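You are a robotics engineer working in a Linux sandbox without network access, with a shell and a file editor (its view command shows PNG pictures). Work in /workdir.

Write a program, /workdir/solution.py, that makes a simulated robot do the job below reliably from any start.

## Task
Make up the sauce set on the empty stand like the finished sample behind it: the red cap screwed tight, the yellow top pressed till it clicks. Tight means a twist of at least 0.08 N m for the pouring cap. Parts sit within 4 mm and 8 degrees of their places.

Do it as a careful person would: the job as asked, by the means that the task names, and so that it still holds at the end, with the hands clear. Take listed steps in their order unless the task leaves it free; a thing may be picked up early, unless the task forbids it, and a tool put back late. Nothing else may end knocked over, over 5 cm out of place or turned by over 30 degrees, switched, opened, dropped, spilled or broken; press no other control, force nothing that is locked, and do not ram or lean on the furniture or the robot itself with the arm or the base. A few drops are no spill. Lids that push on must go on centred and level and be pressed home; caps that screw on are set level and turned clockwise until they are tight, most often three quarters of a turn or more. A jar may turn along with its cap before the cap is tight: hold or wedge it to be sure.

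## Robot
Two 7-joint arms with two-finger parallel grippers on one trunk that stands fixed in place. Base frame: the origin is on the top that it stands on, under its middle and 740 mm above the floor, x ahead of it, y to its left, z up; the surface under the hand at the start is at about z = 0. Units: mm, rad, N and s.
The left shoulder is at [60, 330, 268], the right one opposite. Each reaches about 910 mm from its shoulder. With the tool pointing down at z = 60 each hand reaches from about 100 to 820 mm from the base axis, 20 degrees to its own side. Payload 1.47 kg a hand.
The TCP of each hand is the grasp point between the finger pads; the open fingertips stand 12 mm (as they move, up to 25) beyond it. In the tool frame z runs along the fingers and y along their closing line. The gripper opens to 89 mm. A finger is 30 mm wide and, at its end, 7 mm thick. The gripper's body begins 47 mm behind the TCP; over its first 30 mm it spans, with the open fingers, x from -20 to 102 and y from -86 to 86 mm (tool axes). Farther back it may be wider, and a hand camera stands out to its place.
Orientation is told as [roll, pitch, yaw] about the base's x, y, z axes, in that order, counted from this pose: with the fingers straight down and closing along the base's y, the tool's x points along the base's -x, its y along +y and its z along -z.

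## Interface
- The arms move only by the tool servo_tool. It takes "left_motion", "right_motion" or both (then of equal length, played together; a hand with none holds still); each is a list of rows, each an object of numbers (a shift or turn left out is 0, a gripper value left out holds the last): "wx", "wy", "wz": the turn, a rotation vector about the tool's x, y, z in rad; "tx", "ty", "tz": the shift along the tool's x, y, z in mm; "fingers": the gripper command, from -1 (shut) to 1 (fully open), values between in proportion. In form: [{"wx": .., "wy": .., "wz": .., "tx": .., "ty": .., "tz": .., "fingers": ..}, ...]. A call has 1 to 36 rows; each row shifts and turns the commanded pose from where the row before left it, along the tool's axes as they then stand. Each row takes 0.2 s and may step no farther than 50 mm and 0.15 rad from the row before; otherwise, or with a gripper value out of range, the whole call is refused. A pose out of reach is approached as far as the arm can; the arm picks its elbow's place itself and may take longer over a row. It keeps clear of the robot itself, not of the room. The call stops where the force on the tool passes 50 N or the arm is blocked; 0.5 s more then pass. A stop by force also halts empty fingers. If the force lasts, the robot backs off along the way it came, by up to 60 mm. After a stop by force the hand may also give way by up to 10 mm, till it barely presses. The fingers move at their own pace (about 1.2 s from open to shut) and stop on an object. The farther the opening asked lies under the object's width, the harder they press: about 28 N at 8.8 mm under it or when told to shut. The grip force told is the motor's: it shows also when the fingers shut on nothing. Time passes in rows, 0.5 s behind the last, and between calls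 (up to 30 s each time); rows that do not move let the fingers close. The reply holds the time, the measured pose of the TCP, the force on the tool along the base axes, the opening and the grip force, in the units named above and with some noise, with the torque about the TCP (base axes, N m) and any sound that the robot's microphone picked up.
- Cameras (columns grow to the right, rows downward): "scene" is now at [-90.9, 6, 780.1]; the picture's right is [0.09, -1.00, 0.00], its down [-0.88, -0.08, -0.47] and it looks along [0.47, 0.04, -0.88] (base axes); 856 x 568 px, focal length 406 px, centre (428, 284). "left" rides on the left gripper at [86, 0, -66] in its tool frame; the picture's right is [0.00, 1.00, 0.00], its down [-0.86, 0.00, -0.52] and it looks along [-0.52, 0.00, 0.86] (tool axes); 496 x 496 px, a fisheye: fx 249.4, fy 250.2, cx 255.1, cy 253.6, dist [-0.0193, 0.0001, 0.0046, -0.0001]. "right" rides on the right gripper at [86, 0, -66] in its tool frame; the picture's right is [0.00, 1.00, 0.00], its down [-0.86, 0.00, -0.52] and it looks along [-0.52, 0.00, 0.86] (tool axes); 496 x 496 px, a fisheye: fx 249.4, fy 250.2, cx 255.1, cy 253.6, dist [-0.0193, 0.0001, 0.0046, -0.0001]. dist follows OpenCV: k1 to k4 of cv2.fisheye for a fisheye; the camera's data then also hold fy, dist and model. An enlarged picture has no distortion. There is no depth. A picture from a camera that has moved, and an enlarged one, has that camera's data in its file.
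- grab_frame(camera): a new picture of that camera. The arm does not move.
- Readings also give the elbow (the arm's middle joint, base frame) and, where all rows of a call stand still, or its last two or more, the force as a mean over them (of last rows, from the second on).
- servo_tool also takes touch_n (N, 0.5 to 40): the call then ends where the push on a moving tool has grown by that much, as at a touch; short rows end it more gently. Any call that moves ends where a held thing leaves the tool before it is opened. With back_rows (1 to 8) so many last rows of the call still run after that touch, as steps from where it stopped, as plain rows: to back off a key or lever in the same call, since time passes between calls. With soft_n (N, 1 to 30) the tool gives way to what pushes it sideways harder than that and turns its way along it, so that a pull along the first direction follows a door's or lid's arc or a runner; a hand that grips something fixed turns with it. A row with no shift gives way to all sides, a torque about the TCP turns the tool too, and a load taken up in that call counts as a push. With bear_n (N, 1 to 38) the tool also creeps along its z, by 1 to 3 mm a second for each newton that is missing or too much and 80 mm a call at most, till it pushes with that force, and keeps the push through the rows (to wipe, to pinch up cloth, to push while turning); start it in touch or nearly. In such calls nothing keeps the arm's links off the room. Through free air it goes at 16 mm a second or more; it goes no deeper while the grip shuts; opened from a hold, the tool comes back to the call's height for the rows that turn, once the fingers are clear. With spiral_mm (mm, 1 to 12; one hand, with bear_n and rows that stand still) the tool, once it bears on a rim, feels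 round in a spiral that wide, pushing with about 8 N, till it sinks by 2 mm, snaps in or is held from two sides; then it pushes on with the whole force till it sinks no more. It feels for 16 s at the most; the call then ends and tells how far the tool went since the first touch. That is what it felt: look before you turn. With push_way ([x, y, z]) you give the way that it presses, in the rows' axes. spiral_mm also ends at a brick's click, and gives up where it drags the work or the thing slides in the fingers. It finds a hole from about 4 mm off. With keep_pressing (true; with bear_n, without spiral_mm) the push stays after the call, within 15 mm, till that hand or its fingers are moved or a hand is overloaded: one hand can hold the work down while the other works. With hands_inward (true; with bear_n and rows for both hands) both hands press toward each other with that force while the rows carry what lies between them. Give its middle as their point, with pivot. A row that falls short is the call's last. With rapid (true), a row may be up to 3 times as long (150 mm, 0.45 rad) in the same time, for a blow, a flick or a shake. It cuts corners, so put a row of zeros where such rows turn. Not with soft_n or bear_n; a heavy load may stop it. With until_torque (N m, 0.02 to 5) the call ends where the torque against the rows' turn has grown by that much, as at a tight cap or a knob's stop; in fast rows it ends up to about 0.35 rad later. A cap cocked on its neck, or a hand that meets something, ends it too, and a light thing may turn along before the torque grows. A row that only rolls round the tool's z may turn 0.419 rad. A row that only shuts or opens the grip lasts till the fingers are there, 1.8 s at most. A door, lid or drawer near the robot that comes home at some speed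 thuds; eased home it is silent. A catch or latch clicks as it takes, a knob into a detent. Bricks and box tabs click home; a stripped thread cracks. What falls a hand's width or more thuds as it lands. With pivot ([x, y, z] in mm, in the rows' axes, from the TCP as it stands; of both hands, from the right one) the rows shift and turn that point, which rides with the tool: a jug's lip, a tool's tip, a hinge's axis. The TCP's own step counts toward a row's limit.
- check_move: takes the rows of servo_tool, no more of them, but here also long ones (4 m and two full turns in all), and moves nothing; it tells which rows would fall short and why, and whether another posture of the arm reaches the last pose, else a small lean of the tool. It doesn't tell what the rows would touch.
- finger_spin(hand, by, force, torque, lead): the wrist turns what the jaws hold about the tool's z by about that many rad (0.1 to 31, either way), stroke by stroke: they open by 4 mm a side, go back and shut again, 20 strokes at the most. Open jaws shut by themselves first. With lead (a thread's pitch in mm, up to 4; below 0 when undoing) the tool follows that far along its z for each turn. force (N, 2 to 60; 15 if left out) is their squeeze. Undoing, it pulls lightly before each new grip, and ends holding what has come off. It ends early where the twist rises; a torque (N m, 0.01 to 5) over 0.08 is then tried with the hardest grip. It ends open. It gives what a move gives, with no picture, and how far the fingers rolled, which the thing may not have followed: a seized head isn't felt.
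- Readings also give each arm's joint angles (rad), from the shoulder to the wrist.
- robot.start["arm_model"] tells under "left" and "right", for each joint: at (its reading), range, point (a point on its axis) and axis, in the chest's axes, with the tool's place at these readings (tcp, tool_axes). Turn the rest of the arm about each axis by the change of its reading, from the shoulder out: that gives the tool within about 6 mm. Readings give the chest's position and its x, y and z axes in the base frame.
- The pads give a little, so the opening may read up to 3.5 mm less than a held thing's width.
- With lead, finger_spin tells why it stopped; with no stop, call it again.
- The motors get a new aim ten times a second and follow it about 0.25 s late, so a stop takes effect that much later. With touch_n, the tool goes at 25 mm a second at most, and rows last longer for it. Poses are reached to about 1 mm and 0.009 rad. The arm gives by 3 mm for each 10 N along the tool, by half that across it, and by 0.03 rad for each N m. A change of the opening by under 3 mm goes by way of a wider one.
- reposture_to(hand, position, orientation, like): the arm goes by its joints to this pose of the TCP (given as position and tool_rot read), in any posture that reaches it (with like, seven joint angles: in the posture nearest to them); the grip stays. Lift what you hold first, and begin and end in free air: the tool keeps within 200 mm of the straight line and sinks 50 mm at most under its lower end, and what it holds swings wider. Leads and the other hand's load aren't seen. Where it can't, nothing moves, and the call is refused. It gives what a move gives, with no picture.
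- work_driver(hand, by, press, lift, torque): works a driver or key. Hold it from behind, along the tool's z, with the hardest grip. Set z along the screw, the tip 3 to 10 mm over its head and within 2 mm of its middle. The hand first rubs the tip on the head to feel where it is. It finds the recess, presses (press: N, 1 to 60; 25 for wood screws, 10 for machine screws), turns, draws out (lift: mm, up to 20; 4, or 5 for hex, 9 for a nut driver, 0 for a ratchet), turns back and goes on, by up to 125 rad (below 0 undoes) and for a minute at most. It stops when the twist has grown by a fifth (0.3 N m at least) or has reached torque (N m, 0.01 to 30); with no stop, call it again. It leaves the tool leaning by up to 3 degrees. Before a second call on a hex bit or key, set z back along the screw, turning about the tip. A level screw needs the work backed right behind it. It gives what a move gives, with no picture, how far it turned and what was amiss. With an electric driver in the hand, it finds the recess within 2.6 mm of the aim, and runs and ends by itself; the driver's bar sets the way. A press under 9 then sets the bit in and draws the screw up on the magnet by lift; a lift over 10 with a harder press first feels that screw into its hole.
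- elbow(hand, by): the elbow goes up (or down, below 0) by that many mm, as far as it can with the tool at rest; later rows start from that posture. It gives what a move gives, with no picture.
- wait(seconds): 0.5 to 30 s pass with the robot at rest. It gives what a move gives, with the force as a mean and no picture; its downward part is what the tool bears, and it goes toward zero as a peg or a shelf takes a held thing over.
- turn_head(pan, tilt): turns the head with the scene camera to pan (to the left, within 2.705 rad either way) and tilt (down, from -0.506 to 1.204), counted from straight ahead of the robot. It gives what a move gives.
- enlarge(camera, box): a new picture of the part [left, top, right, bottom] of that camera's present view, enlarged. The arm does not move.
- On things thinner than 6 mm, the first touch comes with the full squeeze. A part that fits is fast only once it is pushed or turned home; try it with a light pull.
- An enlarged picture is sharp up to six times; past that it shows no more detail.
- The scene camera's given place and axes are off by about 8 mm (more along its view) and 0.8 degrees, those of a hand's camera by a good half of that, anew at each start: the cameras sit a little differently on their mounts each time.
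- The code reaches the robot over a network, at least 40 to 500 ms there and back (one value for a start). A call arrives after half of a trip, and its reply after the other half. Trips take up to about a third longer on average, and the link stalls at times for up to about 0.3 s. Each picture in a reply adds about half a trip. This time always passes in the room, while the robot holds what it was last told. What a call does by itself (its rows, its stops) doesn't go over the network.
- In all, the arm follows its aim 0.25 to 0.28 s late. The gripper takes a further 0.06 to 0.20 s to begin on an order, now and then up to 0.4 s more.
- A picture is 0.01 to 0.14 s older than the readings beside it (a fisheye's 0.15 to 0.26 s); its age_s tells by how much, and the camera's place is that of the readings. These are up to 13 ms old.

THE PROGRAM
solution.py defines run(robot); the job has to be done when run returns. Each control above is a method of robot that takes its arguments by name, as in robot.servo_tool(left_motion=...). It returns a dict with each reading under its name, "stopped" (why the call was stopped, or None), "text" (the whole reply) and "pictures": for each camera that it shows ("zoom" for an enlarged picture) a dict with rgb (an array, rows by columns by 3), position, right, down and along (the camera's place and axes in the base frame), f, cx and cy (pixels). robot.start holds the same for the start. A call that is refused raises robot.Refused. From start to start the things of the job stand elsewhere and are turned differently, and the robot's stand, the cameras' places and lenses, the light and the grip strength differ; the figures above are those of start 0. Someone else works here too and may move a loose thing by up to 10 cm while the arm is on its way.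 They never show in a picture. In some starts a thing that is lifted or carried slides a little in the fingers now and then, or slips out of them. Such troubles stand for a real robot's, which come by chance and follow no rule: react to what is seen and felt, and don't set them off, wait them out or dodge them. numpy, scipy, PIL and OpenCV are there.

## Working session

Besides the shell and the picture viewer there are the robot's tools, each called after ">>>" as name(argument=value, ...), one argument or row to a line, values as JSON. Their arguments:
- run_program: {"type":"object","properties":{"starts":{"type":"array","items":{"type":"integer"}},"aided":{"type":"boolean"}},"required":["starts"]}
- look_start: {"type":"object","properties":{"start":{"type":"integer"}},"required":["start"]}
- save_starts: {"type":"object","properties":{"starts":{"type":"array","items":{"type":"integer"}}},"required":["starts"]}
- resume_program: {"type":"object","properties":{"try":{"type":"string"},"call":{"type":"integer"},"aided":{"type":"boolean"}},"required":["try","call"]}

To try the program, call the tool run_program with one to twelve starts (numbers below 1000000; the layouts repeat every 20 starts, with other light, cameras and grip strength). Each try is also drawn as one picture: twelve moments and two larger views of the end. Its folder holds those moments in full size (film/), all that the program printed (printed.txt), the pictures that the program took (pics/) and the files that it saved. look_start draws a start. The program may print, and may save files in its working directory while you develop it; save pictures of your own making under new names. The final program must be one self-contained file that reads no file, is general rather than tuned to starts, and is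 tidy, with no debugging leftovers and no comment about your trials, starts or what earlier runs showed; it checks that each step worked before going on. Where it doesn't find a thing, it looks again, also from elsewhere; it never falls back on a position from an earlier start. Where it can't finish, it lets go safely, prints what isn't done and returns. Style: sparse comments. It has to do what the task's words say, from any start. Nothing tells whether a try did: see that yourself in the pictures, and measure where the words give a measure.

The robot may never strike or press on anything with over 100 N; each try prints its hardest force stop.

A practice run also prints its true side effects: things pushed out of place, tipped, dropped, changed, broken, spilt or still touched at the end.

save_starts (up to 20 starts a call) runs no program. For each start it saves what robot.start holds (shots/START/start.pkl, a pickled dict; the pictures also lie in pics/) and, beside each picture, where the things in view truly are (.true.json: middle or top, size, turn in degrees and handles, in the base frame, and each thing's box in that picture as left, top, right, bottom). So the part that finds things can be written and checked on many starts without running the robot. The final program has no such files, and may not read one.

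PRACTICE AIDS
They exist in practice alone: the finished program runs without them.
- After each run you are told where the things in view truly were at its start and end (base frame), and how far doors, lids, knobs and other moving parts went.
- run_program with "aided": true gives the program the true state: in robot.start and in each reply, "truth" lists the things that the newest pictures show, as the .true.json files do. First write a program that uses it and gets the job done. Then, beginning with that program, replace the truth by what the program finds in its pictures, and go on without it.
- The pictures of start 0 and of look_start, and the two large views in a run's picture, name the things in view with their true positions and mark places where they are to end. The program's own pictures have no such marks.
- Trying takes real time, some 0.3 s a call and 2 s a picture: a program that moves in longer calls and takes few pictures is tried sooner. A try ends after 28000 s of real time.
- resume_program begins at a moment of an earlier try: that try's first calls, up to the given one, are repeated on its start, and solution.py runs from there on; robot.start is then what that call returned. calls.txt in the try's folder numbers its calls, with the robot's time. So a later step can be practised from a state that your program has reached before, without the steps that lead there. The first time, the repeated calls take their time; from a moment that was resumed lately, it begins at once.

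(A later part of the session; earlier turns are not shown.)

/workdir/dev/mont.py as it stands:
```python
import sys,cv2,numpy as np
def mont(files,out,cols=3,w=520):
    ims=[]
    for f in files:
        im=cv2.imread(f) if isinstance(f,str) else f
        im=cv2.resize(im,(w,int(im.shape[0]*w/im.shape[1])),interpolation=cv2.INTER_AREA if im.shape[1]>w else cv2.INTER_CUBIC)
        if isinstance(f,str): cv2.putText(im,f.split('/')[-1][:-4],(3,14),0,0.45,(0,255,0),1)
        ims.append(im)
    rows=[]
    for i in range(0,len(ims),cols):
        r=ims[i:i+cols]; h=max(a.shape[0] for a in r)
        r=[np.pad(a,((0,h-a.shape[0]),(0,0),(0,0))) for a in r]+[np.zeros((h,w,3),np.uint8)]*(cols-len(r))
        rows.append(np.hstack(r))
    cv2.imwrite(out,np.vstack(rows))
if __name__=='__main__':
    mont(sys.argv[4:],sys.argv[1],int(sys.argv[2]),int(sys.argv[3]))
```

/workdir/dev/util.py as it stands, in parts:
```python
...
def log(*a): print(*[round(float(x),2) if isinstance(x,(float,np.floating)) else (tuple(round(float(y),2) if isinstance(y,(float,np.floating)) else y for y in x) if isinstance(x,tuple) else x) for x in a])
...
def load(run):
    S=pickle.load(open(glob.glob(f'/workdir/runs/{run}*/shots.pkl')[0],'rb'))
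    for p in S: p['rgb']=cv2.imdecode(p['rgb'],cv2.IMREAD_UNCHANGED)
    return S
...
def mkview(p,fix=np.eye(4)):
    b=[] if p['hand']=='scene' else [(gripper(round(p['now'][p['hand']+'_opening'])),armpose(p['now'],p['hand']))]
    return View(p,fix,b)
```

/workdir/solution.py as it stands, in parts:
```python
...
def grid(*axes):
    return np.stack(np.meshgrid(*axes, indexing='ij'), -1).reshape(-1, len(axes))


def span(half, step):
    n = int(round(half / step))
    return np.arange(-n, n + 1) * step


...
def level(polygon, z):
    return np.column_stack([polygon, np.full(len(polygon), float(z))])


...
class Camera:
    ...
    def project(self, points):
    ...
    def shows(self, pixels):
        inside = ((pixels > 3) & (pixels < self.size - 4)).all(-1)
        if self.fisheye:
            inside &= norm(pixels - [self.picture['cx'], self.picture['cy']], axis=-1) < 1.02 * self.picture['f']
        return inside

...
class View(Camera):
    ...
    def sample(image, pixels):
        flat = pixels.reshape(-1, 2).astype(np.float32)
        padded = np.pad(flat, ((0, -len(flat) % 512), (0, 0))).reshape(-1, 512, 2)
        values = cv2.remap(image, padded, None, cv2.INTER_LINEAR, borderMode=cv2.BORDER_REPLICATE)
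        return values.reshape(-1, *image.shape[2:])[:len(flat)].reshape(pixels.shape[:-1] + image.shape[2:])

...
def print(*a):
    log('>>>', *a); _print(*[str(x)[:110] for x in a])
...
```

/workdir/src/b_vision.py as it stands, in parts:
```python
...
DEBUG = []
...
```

```bash
cd /workdir; sed -n 360,700p src/e_job.py; cat dev/build.sh dev/slip.sh dev/sum.sh dev/sl.sh dev/rec.py dev/p_slip.py
```

```text
        if merit < 0.3:
            raise Trouble(f'the {NAMES[name]} lies oddly in the fingers')
        self.held = arm, name, inv(arm.pose) @ self.labelled(view, name, pose)
        return pose

    def check_sign(self, view):
        """The hand sees the sign only edge on, so it takes a second view to tell how it lies in the fingers."""
        arm, name, hold = self.held
        shape, others, was = SHAPES[name], self.table.bodies() + [arm.hand()], arm.pose @ hold
        front, face = self.front_view(arm, [(shape, was)]), was @ frame((0, 0, 20), (np.pi / 2, 0, 0))
        start = snap(front, shape, was, 24, span(0.15, 0.05), others, face)

        def fit(guess):
            """The dark slot must not be taken for the sign's foot."""
            pose, support = refine([view, front], shape, guess, (4, 4, 1, 0.005, 0.01, 0.05), others, face, (2, 0.8))
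            rows = apply(pose, grid(span(18, 3), [3 * np.sign(apply(inv(pose), front.eye)[1])], [2, 5, 20]))
            light = np.median(front.sample(front.lab, front.project(rows))[:, 0].reshape(-1, 3), 0)
            return pose, support * min(1, light.min() / light[2] + 0.3)

        pose, support = max(map(fit, [was] + [raised(start, z) for z in span(12, 3)]), key=second)
        log('sign', support, (start - was)[:3, 3], (pose - was)[:3, 3], np.degrees(turn_of(pose @ inv(was))))
        if support < 0.4:
            raise Trouble('the table sign lies oddly in the fingers')
        self.held = arm, name, inv(arm.pose) @ pose

    def carry(self, target):
        arm, name, hold = self.held
        way = self.route(arm, name, hold, arm.width, arm.pose, target)
        log('route', np.array([lowest([(SHAPES[name], p @ hold)]) for p in way]).round())
        arm.move(way[0])
        arm.servo(arm.rows(way[1:]) + [{}])
        self.check_grip()

    def lower(self, goal, depth, look=lambda: None):
        """Bring the held part `depth` down into the place that `goal` gives, in hops; tells whether it went in."""
        arm, name, _ = self.held

        def seat(lift):
            return raised(goal(), lift) @ inv(self.held[2])

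        arm.feel(seat(depth + 12), 3)
        for hop in range(12):
            self.check_grip()
            look()
            nudge = frame(0.6 * max(0, hop - 1) ** 0.5 * np.array([np.cos(2.4 * hop), np.sin(2.4 * hop), 0]))
            if arm.pose[2, 3] < seat(depth + 3)[2, 3]:
                arm.move(at_height(arm.pose, seat(depth + 4)[2, 3]))
            arm.settle(nudge @ seat(depth + 3), self.held[2][:3, 3])
            touched = arm.feel(nudge @ seat(-6), 3, step=1.2)
            short = (arm.pose @ self.held[2] - goal())[2, 3]
            log('down', name, touched, short, arm.reading('contact_force'), (arm.pose @ self.held[2] - goal())[:2, 3])
            if touched and -5 < short < 0.32 * depth:
                return True
            arm.move(raised(arm.pose, depth + 12 - short), step=12)
        return False

    def place(self):
        table, (arm, name, hold) = self.table, self.held
        (rim, rest), size = SEATS[name], max(50, 0.8 * SHAPES[name].height)
        cost, drop = self.best_drop(arm, name, hold, arm.width)
        if cost == np.inf:
            raise Trouble(f'there is no room to set the {NAMES[name]} down')
        self.carry(drop)
        wide = arm.look()
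        wide.blockers.append((SHAPES[name], self.check_hold(arm.look(middle(name, arm.pose @ hold), size))))
        table.review(wide, ('stand',))
        if 'stand' not in table.poses or apart(table.home(name), drop @ hold) > 15:
            raise Trouble('the stand has moved')
        turn = yaw_of(drop @ hold) - yaw_of(table.home(name))
        turn = turn - wrap(turn, np.pi) if name in ('tin', 'sign') else turn

        def goal():
            return raised(table.home(name), rest) @ upright((0, 0, 0), turn)

        def look():
            view = arm.look(middle(name, raised(table.home(name), rim + 4)), max(70, size))
            part = [(SHAPES[name], arm.pose @ self.held[2] if name == 'sign' else self.check_hold(view))]
            self.measure_stand(view, part)
            if name in UNDER:
                table.put(UNDER[name], self.measure([view], UNDER[name], (1, 1, 0, 0, 0, 0), part), 'stand')
            if name == 'sign':
                self.check_sign(view)

        if not self.lower(goal, rim - rest, look):
            raise Trouble(f'the {NAMES[name]} does not go in')
        self.let_go()
        self.inspect(arm, name, goal())

    def let_go(self):
        (arm, name, hold), self.held = self.held, None
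        self.table.lose(name, arm.pose @ hold)
        arm.fingers(max(arm.width, arm.opening) + 12)
        arm.move(raised(arm.pose, clearing(name, arm.pose @ hold, arm.pose, arm.width)), step=20)

    def set_aside(self):
        """Set the held part down: a round one on a free spot, the sign as it was found."""
        arm, name, hold = self.held
        try:
            drop = self.best_rest(arm, name, hold, arm.width)[1] if SHAPES[name].round else self.source @ inv(hold)
            if drop is not None:
                self.carry(drop)
            if name == 'sign' and not fallen(self.source):
                self.lower(lambda: self.source, 20)
        finally:
            if arm.loaded():
                arm.feel(raised(arm.pose, -5 - lowest([(SHAPES[name], arm.pose @ hold)])), 2, step=2)
            self.let_go()

    def inspect(self, arm, name, expected):
        """See that a part sits in its place."""
        table = self.table
        table.put(name, expected)
        views = [arm.look(middle(name, expected), 80)]
        self.measure_stand(views[0])
        if name == 'sign':
            views.append(self.front_view(arm, []))
        slack = (2, 2, 1, 0, 0, 0) if SHAPES[name].round else (1, 1, 1, 0.03, 0.03, 0.03)
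        pose = self.labelled(views[0], name, self.measure(views, name, slack, [arm.hand()], trust=0.6))
        home = table.home(name)
        log('inspect', name, pose[:3, 3] - home[:3, 3], np.degrees(misturn(name, pose, home)), np.degrees(lean_of(pose)))
        table.enter(name, pose)
        if not self.done(name):
            raise Trouble(f'the {NAMES[name]} does not sit right')

    def check(self):
        """Look the set over from three sides; a part that does not show in its place counts as astray."""
        table = self.table
        views = self.views_of(middle('stand', table.poses['stand']) + [0, 0, 35], 150)
        table.poses['stand'] = self.measure(views, 'stand', (2, 2, 0, 0, 0, 0.01))
        for name in set(table.load('stand')) - set(UNDER.values()):
            known = table.pose(name)
            pose, support = refine(views, SHAPES[name], known, (2, 2, 2, 0.1, 0.1, 0), table.bodies(name))
            log('check', name, support, (pose - table.home(name))[:3, 3], np.degrees(lean_of(pose)))
            if support > 0.4:
                table.enter(name, pose)
            else:
                table.lose(name, known)

    # -- the cap and the top

    def best_hold(self):
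        """The hand that holds the bottle and its pose, the other hand and its poses through one stroke."""
        foot, width = self.table.pose('bottle')[:3, 3], GRIPS['bottle'][1]
        turns, obstacles = np.arange(48) * rad(7.5), self.table.bodies('bottle', 'cap')
        twists = [fingertips_at(foot + [0, 0, 82], turn, 0, 34) for turn in turns]
        holds = [fingertips_at(foot + [0, 0, 41], turn, -1.03, width) @ frame((0, 0, 3)) for turn in turns]
        gaps = np.array([min(clearance([(gripper(44), raised(twist, z))], [(gripper(width), holds[0])])
                             for z in (0, 30, 70)) for twist in twists])
        best = np.inf, None
        for holder, turner in (self.arms, self.arms[::-1]):
            costs = np.array([self.cost(turner, twist, 44, obstacles) for twist in twists])
            if costs.min() == np.inf:
                continue
            links = turner.spine(turner.posture(twists[costs.argmin()]))
            for i in range(0, 48, 2):
                cost, room = self.cost(holder, holds[i], width + SPARE, obstacles), np.roll(gaps, i)
                if cost >= best[0]:
                    continue
                between = norm(holder.spine(holder.posture(holds[i]))[:, None] - links, axis=2).min()
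                for start, length in grid(np.arange(48), np.arange(5, 16)) if between > 135 else ():
                    stroke = (start - np.arange(length + 1)) % 48
                    if room[stroke].min() > 4:
                        total = cost + costs[stroke].max() + 25 / room[stroke].min() + 50 / length + 600 / between
                        best = min(best, (total, (holder, holds[i], turner, [twists[k] for k in stroke])), key=first)
        if best[1] is None:
            raise Trouble('there is no room to hold the bottle')
        log('hold plan', best[0], best[1][0].side, np.degrees(heading_of(best[1][1])), lean_of(best[1][1] @ DOWN), np.degrees([heading_of(best[1][3][0]), heading_of(best[1][3][-1])]))
        return best[1]

    def screw(self):
        table, width = self.table, GRIPS['bottle'][1]
        holder, hold, turner, stroke = self.best_hold()
        planned = table.pose('bottle')

        def follow(name):
            shift = (table.pose(name) - planned)[:3, 3] * [1, 1, 0] if 'stand' in table.poses else np.inf
            if norm(shift) > 10:
                raise Trouble('the stand has moved')
            return frame(shift)

        def look_at_cap():
            view = turner.look(middle('cap', table.pose('cap')), 45)
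            heights = [HOMES['cap'][2, 3] + z for z in (0, 3, 6)]
            table.put('cap', self.measure([view], 'cap', (2, 2, 2, 0, 0, 0), [holder.hand()], heights), 'stand')
            return table.pose('cap')[2, 3] - HOMES['cap'][2, 3]

        self.tried += [(holder, hold), (turner, stroke[0])]
        self.go_over(holder, hold, width + SPARE)
        if not holder.can_follow([follow('bottle') @ hold]):
            raise Trouble(f'the {holder.side} arm cannot reach the bottle that way')
        holder.move(raised(follow('bottle') @ hold, 95))
        view = holder.look(middle('bottle', planned), 90)
        self.measure_stand(view)
        table.put('bottle', self.measure([view], 'bottle'), 'stand')
        holder.settle(raised(follow('bottle') @ hold, 80), within=0.8)
        if holder.feel(follow('bottle') @ hold, 3):
            raise Trouble('the hand touched something on its way to the bottle')
        holder.settle(follow('bottle') @ hold)
        if not holder.grip(width):
            raise Trouble('the bottle is not between the fingers')
        turner.jump(at_height(stroke[len(stroke) // 2], HIGH + 30), 44)
        turner.move(raised(follow('bottle') @ stroke[0], 45))
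        look_at_cap()
        start = follow('cap') @ stroke[0]
        turner.settle(raised(start, 25))
        if turner.feel(start, 3):
            raise Trouble('the hand touched something on its way to the cap')
        tight = self.twist(turner, start, (len(stroke) - 1) * rad(7.5))
        turner.move(raised(turner.pose, 45), step=20)
        gap = look_at_cap()
        log('cap', tight, gap)
        self.withdraw()
        if not tight or gap > 2:
            raise Trouble('the red cap is not tight')

    def twist(self, arm, start, angle):
        """Turn the cap clockwise, stroke by stroke, until it has resisted twice; tells whether it did."""
        stiff = 0
        for _ in range(int(7 * np.pi / angle)):
            step = min(0.025, angle / 20) if stiff else angle / np.ceil(angle / 0.1)
            rows = [{'wz': step, 'tz': PITCH * step / (2 * np.pi)}] * (20 if stiff else round(angle / step))
            arm.settle(start, within=0.6)
            arm.fingers(GRIPS['cap'][1] - 8)
            stopped = arm.servo(rows, until_torque=0.22)['stopped']
            stiff = stiff + 1 if stopped or abs(arm.reading('torque')[2]) > 0.12 else 0
            log('stroke', arm.opening, arm.reading('grip_force'), arm.reading('torque'), arm.reading('contact_force'), np.degrees(heading_of(arm.pose)), bool(stopped))
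            arm.fingers(44)
            if stiff == 2:
                return True
            arm.servo([{'wz': -wrap(heading_of(start) - heading_of(arm.pose)) / 6}] * 6)
        return False

    def click(self):
        table = self.table
        top = table.pose('top')
        crown, obstacles = top[:3, 3] + [0, 0, SHAPES['top'].height], table.bodies('top', 'tin')
        cost, arm, press = min(((self.cost(arm, pose, 0, obstacles), arm, pose) for arm in self.arms for pose in
                                (fingertips_at(crown, heading, 0, 0) for heading in HEADINGS)), key=first)
        if cost == np.inf:
            raise Trouble('there is no room to press the yellow top')
        self.tried.append((arm, press))
        self.go_over(arm, press, 40)
        if 'stand' not in table.poses or apart(top, table.pose('top')) > 10:
            raise Trouble('the stand has moved')
        arm.move(raised(press, 50))
        view = arm.look(crown, 70)
        self.measure_stand(view)
        press = frame((self.measure([view], 'top', (2, 2, 2, 0, 0, 0)) - top)[:3, 3] * [1, 1, 0]) @ press
        arm.fingers(0)
        arm.settle(raised(press, 6))
        for force, depth in ((2, 5), (14, 9), (14, 14)):
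            if depth < 14 or 'snap' not in self.rig.sounds:
                arm.feel(raised(press, -depth), force, step=1)
                log('press', arm.pose[:3, 3] - press[:3, 3], arm.reading('contact_force'), self.rig.sounds)
        arm.move(raised(press, 50), step=15)
        arm.fingers(40)
        view = arm.look(crown, 70)
        self.measure_stand(view)
        table.put('top', self.measure([view], 'top', (2, 2, 2, 0, 0, 0)), 'stand')
        log('top', (table.pose('top') - table.home('top'))[:3, 3])
        if 'snap' not in self.rig.sounds:
            raise Trouble('the yellow top has not clicked')

    # -- the whole

    def done(self, step):
        return step in self.finished or step in self.table.load('stand')

    def do(self, step):
        self.get_ready(step)
        if step not in HOMES:
            getattr(self, step)()
            self.finished.add(step)
        elif SHAPES[step].round and fallen(self.table.pose(step)):
            self.pick(step, self.best_rest)
            self.set_aside()
        elif not self.done(step):
            self.pick(step, self.best_drop)
            self.place()
        self.tried = []

    def withdraw(self):
        """Open the hands and park them, the upper one first."""
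        for arm in sorted(self.arms, key=lambda arm: -arm.pose[2, 3]):
            if arm.reading('grip_force') > 5:
                arm.fingers(arm.opening + 14)
            arm.park()

    def recover(self):
        """After trouble: set down what is held, look what has changed and get out of the way."""
        if self.held:
            self.set_aside() if self.held[0].loaded() else self.let_go()
        busy = [arm for arm in self.arms if not arm.parked]
        if len(busy) == 1 and busy[0].calibrated:
            if busy[0].reading('grip_force') > 5:
                busy[0].fingers(busy[0].opening + 14)
            busy[0].rise()
            self.table.review(busy[0].look())
        self.withdraw()

    def attempt(self, action, *arguments):
        """Carry out an action; tells whether the robot is free to go on."""
        for _ in range(4):
            try:
                action(*arguments)
                return True
            except Trouble as trouble:
                print(f'Trouble: {trouble}.')
                action, arguments = self.recover, ()
        return False

    def work(self):
        for step in (*STEPS, 'check', *STEPS):
            for _ in range(8):
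                if self.done(step) or (step in NEEDS and not self.done(NEEDS[step])):
                    break
                log('STEP', step, self.rig.now['time'])
                if not self.attempt(self.do, step):
                    return
                if step in self.given_up:
                    break
        self.attempt(self.withdraw)


def run(robot):
    job = Job(robot)
    job.work()
    left = [step for step in STEPS if not job.done(step)]
    print('Not done: ' + ', '.join(left) if left else 'The sauce set is made up.')
cd /workdir; cat src/*.py dev/rec.py > solution.py; python3 -c "import solution"
# usage: slip.sh SEED COUNT "VICTIMS" "EXTRA"
cd /workdir; cat src/*.py dev/rec.py dev/p_slip.py > solution.py; echo "SEED,COUNT,VICTIMS,EXTRA=$1,$2,'$3'.split(),[$4]" >> solution.py; python3 -c "import solution"
# usage: sum.sh RUNPREFIX : short digest of the logs
for d in /workdir/runs/$1*; do echo "== $(basename $d)"; awk '
/HELD|STEP|label True|gripped|holding|stroke|grasp|hold plan|cpu| route | front 0.[6-9]/ {next}
/TRUTH held/ {last=$0; next}
/ hold [a-z]+ 0/ { s=$0; gsub(/[][]/," ",s); split(s,a," "); if (a[5]<0.55 || a[8]<-1.5 || a[8]>1.5 || a[9]>3) {print last; print substr($0,1,90)}; next}
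/ measure / { if ($5<0.55) print; next}
/ check [a-z]+ 0/ { if ($5<0.6) print; next}
/ sign 0/ { if ($4<0.6) print; next}
/ down / { if ($6>1.5 || $6<-1.5) {n++; if (n<400 && ($6<6 || $6>22)) print}; next}
/ inspect | press | top \[|heard.: .snap| cap True/ {next}
/FINAL/ { s=$0; gsub(/[][]/," ",s); split(s,a," "); if (a[5]*a[5]+a[6]*a[6]>9 || a[7]>1.6 || a[7]<-1.5 || a[9]>4 || a[9]<-4 || a[11]>2) print; next}
{print}' $(ls $d/log.txt 2>/dev/null || echo $d/printed.txt) | cut -c1-210; done
for d in /workdir/runs/$1*; do echo "== $(basename $d)"; grep -E "INJECT|ENTER|hunt|>>>|TRUTH [^h].*->|REPLY|grasp .* (0\.9|1\.|0\.7)[0-9]*\)" $d/log.txt | grep -v "snap\|injected" | sed 's/array//g; s/  */ /g; s/\([0-9]\.[0-9][0-9]\)[0-9]*/\1/g' | cut -c1-${2:-150}; done


import pickle, time as _time
np.set_printoptions(precision=2, suppress=True, linewidth=250, legacy='1.25')
REC = [None]
def log(*a):
    r = REC[0]
    with open('log.txt', 'a') as f: _print('%6.1f #%d' % (r.now['time'], r.n) if r else '', *[round(float(x), 2) if isinstance(x, (float, np.floating)) else x for x in a], file=f)
import builtins
_print = builtins.print
def print(*a):
    log('>>>', *a); _print(*[str(x)[:110] for x in a])
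class Rec:
    """dev only: logs pictures and truth"""
    def __init__(s,robot):
        s.r=robot; s.start=robot.start; s.Refused=robot.Refused; s.shots=[]; s.T={}; s.tag=''; s.now=robot.start; s.n=0; s.job=None; s.upd(robot.start); REC[0]=s
    def upd(s,r):
        if 'left_position' in r: s.now=r
        for t in r.get('truth',[]):
            o=s.T.get(t['name'])
            if o and not(s.job and s.job.held and t['name']==TN[s.job.held[1]]) and (norm(np.subtract(o['centre'],t['centre']))>2.5 or abs(o['tilt']-t['tilt'])>2):
                log('   TRUTH',t['name'],o['centre'],'->',t['centre'],'yaw',t['yaw'],'tilt',t['tilt'])
            s.T[t['name']]=t
        if s.job and s.job.held:
            arm,name,hold=s.job.held
            if not r.get('pictures'): log('   HELD',name,arm.pose[:3,3].round(),arm.opening,arm.reading('grip_force'),arm.reading('contact_force'))
            for t in r.get('truth',[]) if r.get('pictures') else []:
                if t['name']==TN[name]:
                    p=arm.pose@hold; log('   TRUTH held',name,'err',np.array(t['centre'])-middle(name,p),'tilt',t['tilt'],'vs',np.degrees(lean_of(p)),'yaw',t['yaw'],'vs',np.degrees(yaw_of(p)))
    def __getattr__(s,name):
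        def f(**kw):
            r=getattr(s.r,name)(**kw); s.n+=1; s.upd(r)
            odd={k:v for k,v in r.items() if k=='heard' or 'reach' in k or 'short' in k or (k=='stopped' and v and 'as was asked' not in v)}
            if odd and 'every row is in reach' not in odd and 'torque grew' not in str(odd): log('   REPLY',name,str(odd)[:420])
            if name in('grab_frame','enlarge'):
                pic=r['pictures']['zoom' if name=='enlarge' else kw['camera']]; j=s.job
                s.shots.append(dict(pic,rgb=cv2.imencode('.jpg',pic['rgb'],[cv2.IMWRITE_JPEG_QUALITY,96,cv2.IMWRITE_JPEG_SAMPLING_FACTOR,cv2.IMWRITE_JPEG_SAMPLING_FACTOR_444])[1],hand=kw['camera'],n=s.n,tag=s.tag,box=kw.get('box'),truth=dict(s.T),now={k:v for k,v in s.now.items() if k not in('pictures','text','truth','arm_model')},
                    fix={a.side:a.fix for a in j.arms},poses={n:j.table.pose(n) for n in SHAPES if j.table.pose(n) is not None},held=j.held and j.held[1:]))
            return r
        return f
    def save(s): pickle.dump(s.shots,open('shots.pkl','wb'))
TN={'bottle':'sauce bottle','cap':'pouring cap','tin':'spice tin','top':'shaker top','pot':'mustard pot','lid':'mustard pot lid','picks':'toothpick pot','sign':'table number sign','holder':'sign holder','stand':'sauce stand'}
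_init=Job.__init__
def _new(self,robot): _init(self,robot); robot.job=self
Job.__init__=_new
_run=run
def run(robot):
    robot=Rec(robot)
    try: _run(robot)
    finally:
        robot.save(); log('cpu',_time.process_time())
        if robot.T:
            st=robot.T['sauce stand']; st=upright((*st['centre'][:2],0),rad(st['yaw']))
            for n,h in HOMES.items():
                t=robot.T.get(TN[n])
                if t: log('FINAL',n,np.array(t['centre'])-middle(n,st@h),'turn',np.degrees(misturn(n,upright((0,0,0),rad(t['yaw'])),st@h)),'tilt',t['tilt'])

_carry=Job.carry
def _slip(self,target):
    arm,name,hold=self.held
    if not hasattr(self,'rng'):
        seed=int(abs(self.rig.robot.start['pictures']['scene']['f'])*1000)%100000+SEED; self.rng=np.random.default_rng(seed)
        self.victims=set(self.rng.choice(VICTIMS,COUNT,replace=False)); log('VICTIMS',self.victims)
    if name not in self.victims: return _carry(self,target)
    self.victims.discard(name)
    way=self.route(arm,name,hold,arm.width,arm.pose,target); extra=self.rng.choice(EXTRA); way=[raised(p,extra) for p in way]
    k=int(self.rng.integers(1,len(way)-1)); arm.move(way[0]); rows=arm.rows(way[1:k+3])
    rows[k-1]['fingers']=float((arm.width+5)/44.5-1); arm.servo(rows); arm.fingers(arm.width-12)
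    log('INJECT',name,k,len(way),'height',lowest([(SHAPES[name],way[k]@hold)]),way[k][:2,3])
    raise Trouble('injected slip')
Job.carry=_slip
_enter=Table.enter
def _enter2(self,name,pose):
    t=REC[0].T.get(TN[name]); _enter(self,name,pose)
    if t and name not in self.riders: log('ENTER',name,'astray' if name in self.astray else 'standing',middle(name,pose),'err',middle(name,pose)-t['centre'],'lean',np.degrees(lean_of(pose)),'true',t['tilt'])
Table.enter=_enter2
```

```bash
cd /workdir; cat dev/ed.py; cat dev/hl.py; cat dev/t35.py; cat dev/par.sh; cat dev/t37.py; cat dev/t32.py; ls runs | tail -30; cat dev/util.py
```

```text
def sub(path, old, new, count=1):
    path='/workdir/src/'+path; s=open(path).read()
    assert s.count(old)>=1, (path, old)
    open(path,'w').write(s.replace(old,new,count))
def between(path, a, b, new):
    path='/workdir/src/'+path; s=open(path).read(); i=s.index(a); j=s.index(b,i)
    open(path,'w').write(s[:i]+new+s[j:])
from util import *
def hunts(pattern='*'):
    for f in sorted(glob.glob(f'/tmp/hunts_{pattern}.pkl')): yield from pickle.load(open(f,'rb'))
def hviews(h): return [mkview(dict(p,rgb=cv2.imdecode(p['rgb'],cv2.IMREAD_UNCHANGED)),p['fix'][p['hand']]) for p in h['shots']]
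def hothers(h): return [(MAST,np.eye(4)),(PEDESTAL,frame((60,330,0))),(PEDESTAL,frame((60,-330,0)))]+[(SHAPES[n],p) for n,p in h['shots'][-1]['poses'].items() if n!=h['name']]
def htruth(h): return h['shots'][-1]['truth'][TN[h['name']]]
def hcentre(h):
    p=h['shots'][len(h['shots'])//2]; a=armpose(p['now'],p['hand']); return (a[:3,3]-h.get('out',90)*a[:3,0])*[1,1,0]
from hl import *
import re
part,of=int(sys.argv[1]),int(sys.argv[2]); pat=sys.argv[3] if len(sys.argv)>3 else '*'; only=sys.argv[4:] ; seen={}; prev=None; k=0; res=[]
for h in hunts(pat):
    t=htruth(h); c=np.array(t['centre']); name=h['name']; sh=SHAPES[name]
    m=re.search(r'array\(\[(.*?)\]',h['line']); centre=hcentre(h) if h['radius']==180 else prev; prev=np.array(eval(m[1])) if m else None
    if only and name not in only: continue
    inside=abs(centre-c)[:2].max()<(170 if h['radius']==180 else 14)
    key=(h['run'],name,t['tilt']//20,h['radius'],inside); seen[key]=seen.get(key,0)+1
    if seen[key]>(9 if only else 2 if h['radius']==15 else 1): continue
    k+=1
    if k%of!=part: continue
    r,step,hs=((180,8,np.arange(4,110,8)) if h['radius']==180 else (15,3,span(15,3)))
    t0=time.time(); DEBUG[:]=[(0,0,np.eye(4))]; V=hviews(h)
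    m,p=hunt(V,sh,TINTS[name],centre+grid(span(r,step),span(r,step),hs),step,hothers(h))
    if p is None: print(h['run'][4:],h['n'],name,r,inside,'none'); continue
    e=norm(middle(name,p)-c); dl=abs(np.degrees(lean_of(p))-t['tilt'])
    alt=max([f for f in DEBUG if f[0]==0 or lowest([(sh,f[2])])>-3.5 and (f[2][:3,2]@p[:3,2]<0.9 or norm(middle(name,f[2])-middle(name,p))>10)],key=first)
    top=max(f[0] for f in DEBUG if f[2] is p) 
    print(h['run'][4:],h['n'],name,r,'true',t['tilt'] if inside else 'OUT','merit %.2f err %.1f dlean %.0f alt %.2f t %.0f'%(m,e,dl,alt[0]/max(top,1e-6),time.time()-t0),'dir %.0f yaw %.0f'%(np.degrees(np.arctan2(p[1,2],p[0,2])),t['yaw']) if 20<t['tilt']<160 and inside else '','BAD' if inside and (e>3 or dl>6) else '',flush=True)
export OMP_NUM_THREADS=1 OPENBLAS_NUM_THREADS=1; s=$1; shift
python3 dev/$s 0 2 "$@" > /tmp/a.txt 2>&1 &
python3 dev/$s 1 2 "$@" > /tmp/b.txt 2>&1; wait; sort -k3,3 -k4,4n /tmp/a.txt /tmp/b.txt
from hl import *
rows=[]
for h in hunts('027_start[02]'):
    t=htruth(h)
    if h['name']=='pot' and h['radius']==15 and t['tilt']==90 and h['n'] in (274,364,453,1112,197,240,283,370):
        V=hviews(h); c=np.array(t['centre']); DEBUG[:]=[(0,0,np.eye(4))]; m,p=hunt(V,SHAPES['pot'],TINTS['pot'],c+[1,1,1]+grid(*[span(6,3)]*3),3,hothers(h))
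        alt=max([f for f in DEBUG if f[0]==0 or f[2][:3,2]@p[:3,2]<0],key=first)
        rows.append(label(np.hstack([draw(v,[(SHAPES['pot'],p)],250) for v in V]),'%d %.2f alt %.2f'%(h['n'],m,alt[1])))
cv2.imwrite('dev/m.png',np.vstack([np.hstack(rows[i:i+2]) for i in range(0,len(rows),2)]))
# collect hunts: t32.py run... -> /tmp/hunts_<run>.pkl
from util import *
import re,os
for d in sorted(sum((glob.glob(f'runs/{r}*') for r in sys.argv[1:]),[])):
    S=pickle.load(open(d+'/shots.pkl','rb')); out=[]
    for l in open(d+'/log.txt'):
        m=re.match(r'\s*\S+ #(\d+) hunt (\w+) (\d+) (\d) (\S+)',l)
        if m and int(m[4]):
            n=int(m[1]); ps=[p for p in S if p['n']<=n and p['box'] is not None][-int(m[4]):]
            out.append(dict(run=os.path.basename(d),n=n,name=m[2],radius=int(m[3]),merit=float(m[5]),shots=ps,line=l))
    pickle.dump(out,open(f'/tmp/hunts_{os.path.basename(d)}.pkl','wb')); print(d,len(out))
023_start25
023_start45
023_start5
023_start65
024_start41
024_start42
024_start43
024_start44
024_start48
024_start54
024_start55
024_start56
024_start57
024_start58
024_start59
024_start85
025_start0
025_start1
025_start2
025_start3
025_start6
025_start7
026_start41
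026_start46
026_start48
026_start58
027_start0
027_start1
027_start2
027_start3
import sys,pickle,glob,json,time; sys.path.insert(0,'/workdir/dev')
from mont import mont
for f in sorted(glob.glob('/workdir/src/*.py')): exec(compile(open(f).read(),f,'exec'))
np.set_printoptions(precision=2,suppress=True,linewidth=200,legacy="1.25")
def log(*a): print(*[round(float(x),2) if isinstance(x,(float,np.floating)) else (tuple(round(float(y),2) if isinstance(y,(float,np.floating)) else y for y in x) if isinstance(x,tuple) else x) for x in a])
TN={'bottle':'sauce bottle','cap':'pouring cap','tin':'spice tin','top':'shaker top','pot':'mustard pot','lid':'mustard pot lid','picks':'toothpick pot','sign':'table number sign','holder':'sign holder','stand':'sauce stand'}
NT={v:k for k,v in TN.items()}
def tpose(t): return upright((*t['centre'][:2],t['foot_top_z'][0]),rad(t['yaw']))
def draw(v,items,size=400,crop=True):
    px=np.vstack([v.project(apply(p,s.points)) for s,p,*_ in items]); c=(px.min(0)+px.max(0))/2; h=(px.max(0)-px.min(0)).max()*0.62
    if not crop: c=np.array(v.rgb.shape[1::-1])/2; h=c.max()
    k=size/2/h; M=np.array([[k,0,size/2-k*c[0]],[0,k,size/2-k*c[1]]]); im=cv2.warpAffine(v.picture['rgb'][:,:,::-1],M,(size,size),flags=cv2.INTER_CUBIC)
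    for s,p,*o in items:
        cu=v.visible(s,p,*o)
        for q in (v.project(apply(p,cu[:,:3]))-c)*k+size/2: cv2.circle(im,(int(q[0]*16),int(q[1]*16)),14,(0,255,0),-1,cv2.LINE_AA,4)
    return im
def label(im,t,y=14): cv2.putText(im,t,(3,y),0,.45,(0,0,0),3); cv2.putText(im,t,(3,y),0,.45,(255,255,255),1); return im
def load(run):
    S=pickle.load(open(glob.glob(f'/workdir/runs/{run}*/shots.pkl')[0],'rb'))
    for p in S: p['rgb']=cv2.imdecode(p['rgb'],cv2.IMREAD_UNCHANGED)
    return S
def armpose(now,side):
    roll,pitch,yaw=now[side+'_tool_rot']
    return upright(now[side+'_position'],yaw)@frame(turn=(0,pitch,0))@frame(turn=(roll,0,0))@DOWN
def mkview(p,fix=np.eye(4)):
    b=[] if p['hand']=='scene' else [(gripper(round(p['now'][p['hand']+'_opening'])),armpose(p['now'],p['hand']))]
    return View(p,fix,b)
```

```bash
cd /workdir; cat > dev/final.sh <<'EOF'
cd /workdir; cat src/*.py | grep -vE "^\s*(log\(|if name == 'tin': log|if DEBUG:|DEBUG = \[\])" > solution.py; python3 -c "import solution"; grep -n "log(\|DEBUG" solution.py | grep -v "np.log"; wc -l solution.py
EOF
export OMP_NUM_THREADS=1 OPENBLAS_NUM_THREADS=1
cat > dev/t38.py <<'EOF'
from util import *
S=load(sys.argv[1])
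for p in S:
    if p['hand']=='scene': continue
    v=mkview(p,p['fix'][p['hand']])
    r, g, b = cv2.split(np.log(cv2.GaussianBlur(v.rgb, (0, 0), 0.7) + 10))
    tones = cv2.merge([(r + g + b) / 3, r - g, b - g])
    pixels = v.project(level(grid(np.arange(100, 520, 12), span(460, 12)), 0))
    ok=v.shows(pixels)
    table = v.sample(tones, pixels[ok])
    wooden = table[:, 2] < np.percentile(table[:, 2], 60)
    print(p['n'],p['hand'],'zoom' if p['box'] else 'wide',ok.sum(),np.median(table[wooden],0))
EOF
python3 dev/t38.py 026_start58 | head -90
```

```text
8 left wide 2108 [ 4.85  0.3  -0.5 ]
9 left zoom 800 [ 4.9   0.29 -0.49]
11 left wide 2069 [ 5.01  0.28 -0.48]
12 left zoom 981 [ 4.95  0.28 -0.47]
14 left wide 2109 [ 4.94  0.31 -0.5 ]
15 left zoom 1019 [ 4.83  0.31 -0.5 ]
17 left wide 2298 [ 4.85  0.3  -0.51]
18 left zoom 988 [ 4.78  0.3  -0.5 ]
23 right wide 2029 [ 4.77  0.24 -0.44]
24 right zoom 779 [ 4.75  0.24 -0.42]
26 right wide 2264 [ 4.89  0.26 -0.46]
27 right zoom 1107 [ 4.76  0.25 -0.46]
29 right wide 1702 [ 4.88  0.24 -0.44]
30 right zoom 1053 [ 4.87  0.24 -0.44]
32 right wide 2104 [ 4.8   0.26 -0.46]
33 right zoom 794 [ 4.79  0.26 -0.45]
39 left wide 787 [ 4.75  0.31 -0.49]
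42 left wide 508 [ 4.7   0.33 -0.5 ]
43 left zoom 32 [ 4.49  0.32 -0.48]
45 left zoom 33 [ 4.34  0.33 -0.5 ]
48 left zoom 36 [ 4.    0.39 -0.57]
52 left zoom 36 [ 4.19  0.37 -0.54]
56 left wide 1592 [ 4.78  0.32 -0.52]
57 left zoom 542 [ 4.87  0.29 -0.5 ]
59 left zoom 710 [ 4.77  0.3  -0.5 ]
64 left zoom 623 [ 4.89  0.3  -0.5 ]
73 right wide 1073 [ 4.94  0.23 -0.42]
76 right wide 800 [ 4.98  0.23 -0.42]
77 right zoom 141 [ 4.56  0.27 -0.42]
79 right zoom 155 [ 4.69  0.26 -0.43]
84 right wide 1075 [ 4.98  0.23 -0.42]
89 right wide 1072 [ 4.94  0.23 -0.42]
92 right wide 866 [ 4.93  0.23 -0.42]
93 right zoom 205 [ 4.83  0.24 -0.42]
95 right zoom 209 [ 4.78  0.24 -0.42]
97 right zoom 326 [ 4.62  0.26 -0.44]
99 right zoom 323 [ 4.67  0.25 -0.45]
103 right wide 1928 [ 4.69  0.27 -0.46]
104 right zoom 1486 [ 4.65  0.26 -0.46]
106 right zoom 1331 [ 4.35  0.3  -0.47]
111 right zoom 738 [ 4.78  0.24 -0.44]
115 right wide 2612 [ 4.81  0.26 -0.46]
118 right wide 2443 [ 4.84  0.26 -0.46]
119 right zoom 78 [ 4.48  0.28 -0.47]
121 right zoom 103 [ 4.27  0.31 -0.49]
125 right zoom 195 [ 4.31  0.29 -0.46]
127 right zoom 197 [ 4.13  0.27 -0.44]
131 right wide 1626 [ 4.86  0.24 -0.44]
132 right zoom 602 [ 4.77  0.24 -0.44]
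134 right zoom 918 [ 4.82  0.24 -0.44]
139 right zoom 521 [ 4.81  0.24 -0.44]
146 right wide 918 [ 4.75  0.27 -0.48]
149 right wide 700 [ 4.76  0.26 -0.48]
150 right zoom 20 [ 4.39  0.29 -0.44]
152 right zoom 19 [ 4.07  0.32 -0.47]
155 right zoom 23 [ 4.1   0.34 -0.49]
159 right zoom 24 [ 4.2   0.32 -0.46]
163 right wide 1316 [ 4.9   0.24 -0.45]
164 right zoom 614 [ 4.58  0.27 -0.47]
166 right zoom 780 [ 4.75  0.26 -0.46]
171 right zoom 737 [ 4.81  0.24 -0.44]
180 left wide 2608 [ 4.99  0.29 -0.48]
183 left wide 2427 [ 4.84  0.29 -0.48]
184 left zoom 71 [ 4.98  0.28 -0.44]
186 left zoom 94 [ 4.75  0.31 -0.47]
189 left zoom 137 [ 4.46  0.33 -0.48]
192 left zoom 147 [ 4.5   0.33 -0.49]
196 left wide 1959 [ 4.85  0.29 -0.49]
197 left zoom 629 [ 4.45  0.31 -0.48]
199 left zoom 1104 [ 4.67  0.3  -0.49]
204 left zoom 692 [ 4.86  0.3  -0.5 ]
211 left wide 1229 [ 4.78  0.32 -0.53]
214 left wide 996 [ 4.82  0.32 -0.53]
215 left zoom 70 [ 4.61  0.36 -0.52]
217 left zoom 93 [ 4.27  0.4  -0.56]
219 left zoom 221 [ 4.32  0.35 -0.52]
222 left zoom 217 [ 4.22  0.34 -0.52]
226 left wide 1491 [ 4.84  0.32 -0.52]
227 left zoom 692 [ 4.69  0.34 -0.53]
229 left zoom 967 [ 4.84  0.33 -0.52]
236 left zoom 924 [ 4.74  0.32 -0.52]
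241 left wide 1442 [ 5.04  0.28 -0.48]
244 left zoom 1683 [ 4.94  0.29 -0.49]
252 right zoom 309 [ 4.35  0.28 -0.46]
299 right zoom 331 [ 4.51  0.27 -0.46]
313 right wide 1396 [ 4.9   0.23 -0.42]
316 right wide 1081 [ 4.78  0.24 -0.44]
317 right zoom 74 [ 4.67  0.28 -0.48]
319 right zoom 99 [ 4.52  0.3  -0.47]
322 right zoom 145 [ 4.56  0.29 -0.48]
```

```bash
cd /workdir; grep -n "blocked" runs/027*/log.txt | cut -c1-330 | head -12; sh dev/sl.sh 027_start3 170 | head -70
```

```text
runs/027_start0/log.txt:195:1030.8 #427    REPLY servo_tool {'stopped': 'stopped in row 13 (left hand): the arm was blocked (hand on something outside); the commanded pose is now the measured one'}
runs/027_start0/log.txt:228:1260.3 #515    REPLY servo_tool {'stopped': 'stopped in row 15 (left hand): the arm was blocked (hand on something outside); the commanded pose is now the measured one'}
runs/027_start0/log.txt:473:2823.4 #1175    REPLY servo_tool {'stopped': 'stopped in row 16 (left hand): the arm was blocked (hand on something outside); the commanded pose is now the measured one'}
== 027_start3
 104.2 #54 REPLY servo_tool {'heard': 'thud'}
 105.7 #55 INJECT tin 6 9 height 142.0 [240.51 -6.67]
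 133.4 #72 hunt tin 180 3 0.64 (([197.93, 17.36, 23.37]), 178.81)
 164.9 #82 hunt tin 15 3 0.64 (([197.28, 16.12, 23.47]), 179.82)
 164.9 #82 ENTER tin astray [197.28 16.12 23.47] err [-0.72 -0.88 -7.53] lean 179.83 true 0
 164.9 #82 grasp tin 68.83 36 ('right', -87.99, 0.96)
 245.1 #115 hunt tin 180 3 0.72 (([197.4 , 17.5 , 23.85]), 179.61)
 274.4 #124 hunt tin 15 3 0.62 (([197.12, 17.52, 23.64]), 179.53)
 274.4 #124 ENTER tin astray [197.12 17.52 23.64] err [-0.88 -0.48 -7.36] lean 179.54 true 0
 274.4 #124 grasp tin 68.39 36 ('right', -78.72, 0.96)
 333.5 #143 REPLY servo_tool {'stopped': 'stopped in row 27 (right hand): the held thing left the tool; the commanded pose is now the measured one'}
 336.7 #145 >>> Trouble: stopped in row 27 (right hand): the held thing left the tool; the commanded pose is now the measured one.
 357.2 #161 hunt tin 180 3 0.46 (([196.21, 95.53, 17.99]), 90.68)
 384.5 #170 hunt tin 15 3 0.53 (([196.39, 95.59, 17.98]), 90.18)
 384.5 #170 ENTER tin astray [196.39 95.59 17.98] err [-0.61 -0.41 -0.02] lean 90.18 true 90
 384.5 #170 grasp tin 19.09 36 ('left', -116.41, 0.72)
 455.8 #207 hunt tin 180 3 0.7 (([160.96, 31.75, 23.47]), 178.63)
 484.1 #216 hunt tin 15 3 0.64 (([160.56, 31.92, 23.49]), 179.60)
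 484.1 #216 ENTER tin astray [160.56 31.92 23.49] err [-0.44 -0.08 -7.51] lean 179.6 true 0
 484.1 #216 grasp tin 84.97 36 ('left', 179.80, 0.71)
 531.8 #233 REPLY servo_tool {'stopped': 'stopped in row 12 (left hand): the held thing left the tool; the commanded pose is now the measured one'}
 535.4 #235 >>> Trouble: stopped in row 12 (left hand): the held thing left the tool; the commanded pose is now the measured one.
 553.5 #249 hunt tin 180 3 0.69 (([184.31, 76.74, 24.38]), 179.57)
 582.0 #258 hunt tin 15 3 0.59 (([184.1 , 76.66, 23.42]), 179.62)
 582.0 #258 ENTER tin astray [184.1 76.66 23.42] err [-0.9 -0.34 -7.58] lean 179.63 true 0
 582.0 #258 grasp tin 59.31 36 ('left', -80.80, 0.96)
 614.4 #261 >>> Trouble: the left arm cannot take the spice tin that way.
 631.1 #273 hunt tin 180 3 0.69 (([184.35, 76.89, 24.38]), 179.54)
 658.9 #282 hunt tin 15 3 0.6 (([184. , 76.51, 23.73]), 179.55)
 658.9 #282 ENTER tin astray [184. 76.51 23.73] err [-1. -0.49 -7.27] lean 179.56 true 0
 658.9 #282 grasp tin 60.22 36 ('left', 41.85, 0.96)
 711.4 #305 >>> Trouble: the spice tin is not where it was.
 733.3 #322 hunt tin 180 3 0.72 (([185.25, 76.02, 24.21]), 179.72)
 759.9 #331 hunt tin 15 3 0.62 (([185.06, 75.75, 23.59]), 179.51)
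 759.9 #331 ENTER tin astray [185.06 75.75 23.59] err [ 0.06 -0.25 -7.41] lean 179.52 true 0
 759.9 #331 grasp tin 62.11 36 ('left', 152.07, 0.96)
 793.0 #335 REPLY check_move {'left hand would fall short': 'row 1, 2, 3 (row 1: joint 4 at its end (1 is at the shoulder); short by 21.0 mm and 0.0 rad; another posture 
 793.0 #335 >>> Trouble: the left arm cannot take the spice tin that way.
 810.7 #343 TRUTH sauce bottle [168.0, -244.0, 44.0] -> [205.0, -293.0, 44.0] yaw 85.0 tilt 0
 810.7 #344 >>> Trouble: the sauce bottle or a thing beside it has moved.
 810.7 #345 TRUTH sauce bottle [205.0, -294.0, 44.0] -> [222.0, -317.0, 44.0] yaw 82.0 tilt 0
 845.5 #369 INJECT bottle 9 21 height 72.0 [ 312.95 -190.11]
 868.1 #385 hunt bottle 180 3 0.64 (([ 323. , -260.14, 22.97]), 91.66)
 902.3 #394 hunt bottle 15 3 0.67 (([ 323.38, -259.81, 23.07]), 91.94)
 902.3 #394 ENTER bottle astray [ 323.38 -259.81 23.07] err [0.38 0.19 0.07] lean 91.94 true 92
 902.3 #394 grasp bottle 11.38 48 ('right', 96.59, 0.71)
 981.0 #429 hunt bottle 180 3 0.63 (([ 300.09, -316.3 , 43.3 ]), 0.49)
1014.3 #438 hunt bottle 15 3 0.6 (([ 300.01, -316.39, 43.46]), 0.66)
1014.3 #438 ENTER bottle standing [ 300.01 -316.39 43.46] err [ 0.01 -0.39 -0.54] lean 0.67 true 0
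1246.4 #589 INJECT lid 5 15 height 65.2 [412.42 82.31]
1269.5 #605 hunt lid 180 3 0.74 (([423.04, 99.41, 12.89]), 0.67)
1298.6 #614 hunt lid 15 3 0.77 (([422.74, 99.43, 13.02]), 0.45)
1298.6 #614 ENTER lid standing [422.74 99.43 13.02] err [-0.26 -0.57 -0.98] lean 0.45 true 0
1389.4 #671 REPLY servo_tool {'heard': 'thud'}
1390.6 #672 INJECT cap 8 33 height 145.42 [306.23 107.86]
1415.1 #686 hunt cap 180 3 0.75 (([291.38, 140.63, 17.2 ]), 0.20)
1442.7 #695 hunt cap 15 3 0.76 (([291.46, 140.45, 17.03]), 0.48)
1442.7 #695 ENTER cap standing [291.46 140.45 17.03] err [-0.54 -0.55 0.03] lean 0.48 true 0
1726.6 #874 hunt tin 180 3 0.69 (([185.1 , 75.82, 23.84]), 179.50)
1752.3 #883 hunt tin 15 3 0.63 (([185.14, 75.96, 23.29]), 179.74)
1752.3 #883 ENTER tin astray [185.14 75.96 23.29] err [ 0.14 -0.04 -7.71] lean 179.75 true 0
1752.3 #883 grasp tin 60.26 36 ('left', 74.68, 0.96)
1782.6 #887 REPLY check_move {'left hand would fall short': "row 2 (row 2: the arm would meet the robot's body; short by 9.0 mm and 0.0 rad; another posture of the arm re
1782.6 #887 >>> Trouble: the left arm cannot take the spice tin that way.
1797.0 #899 hunt tin 180 3 0.69 (([185.03, 75.96, 23.91]), 179.88)
1823.3 #908 hunt tin 15 3 0.58 (([184.84, 75.75, 23.43]), 179.49)
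1823.3 #908 ENTER tin astray [184.84 75.75 23.43] err [-0.16 -0.25 -7.57] lean 179.5 true 0
1823.3 #908 grasp tin 61.9 36 ('left', 158.25, 0.96)
1869.8 #920 >>> Trouble: the spice tin is not where it was.
```

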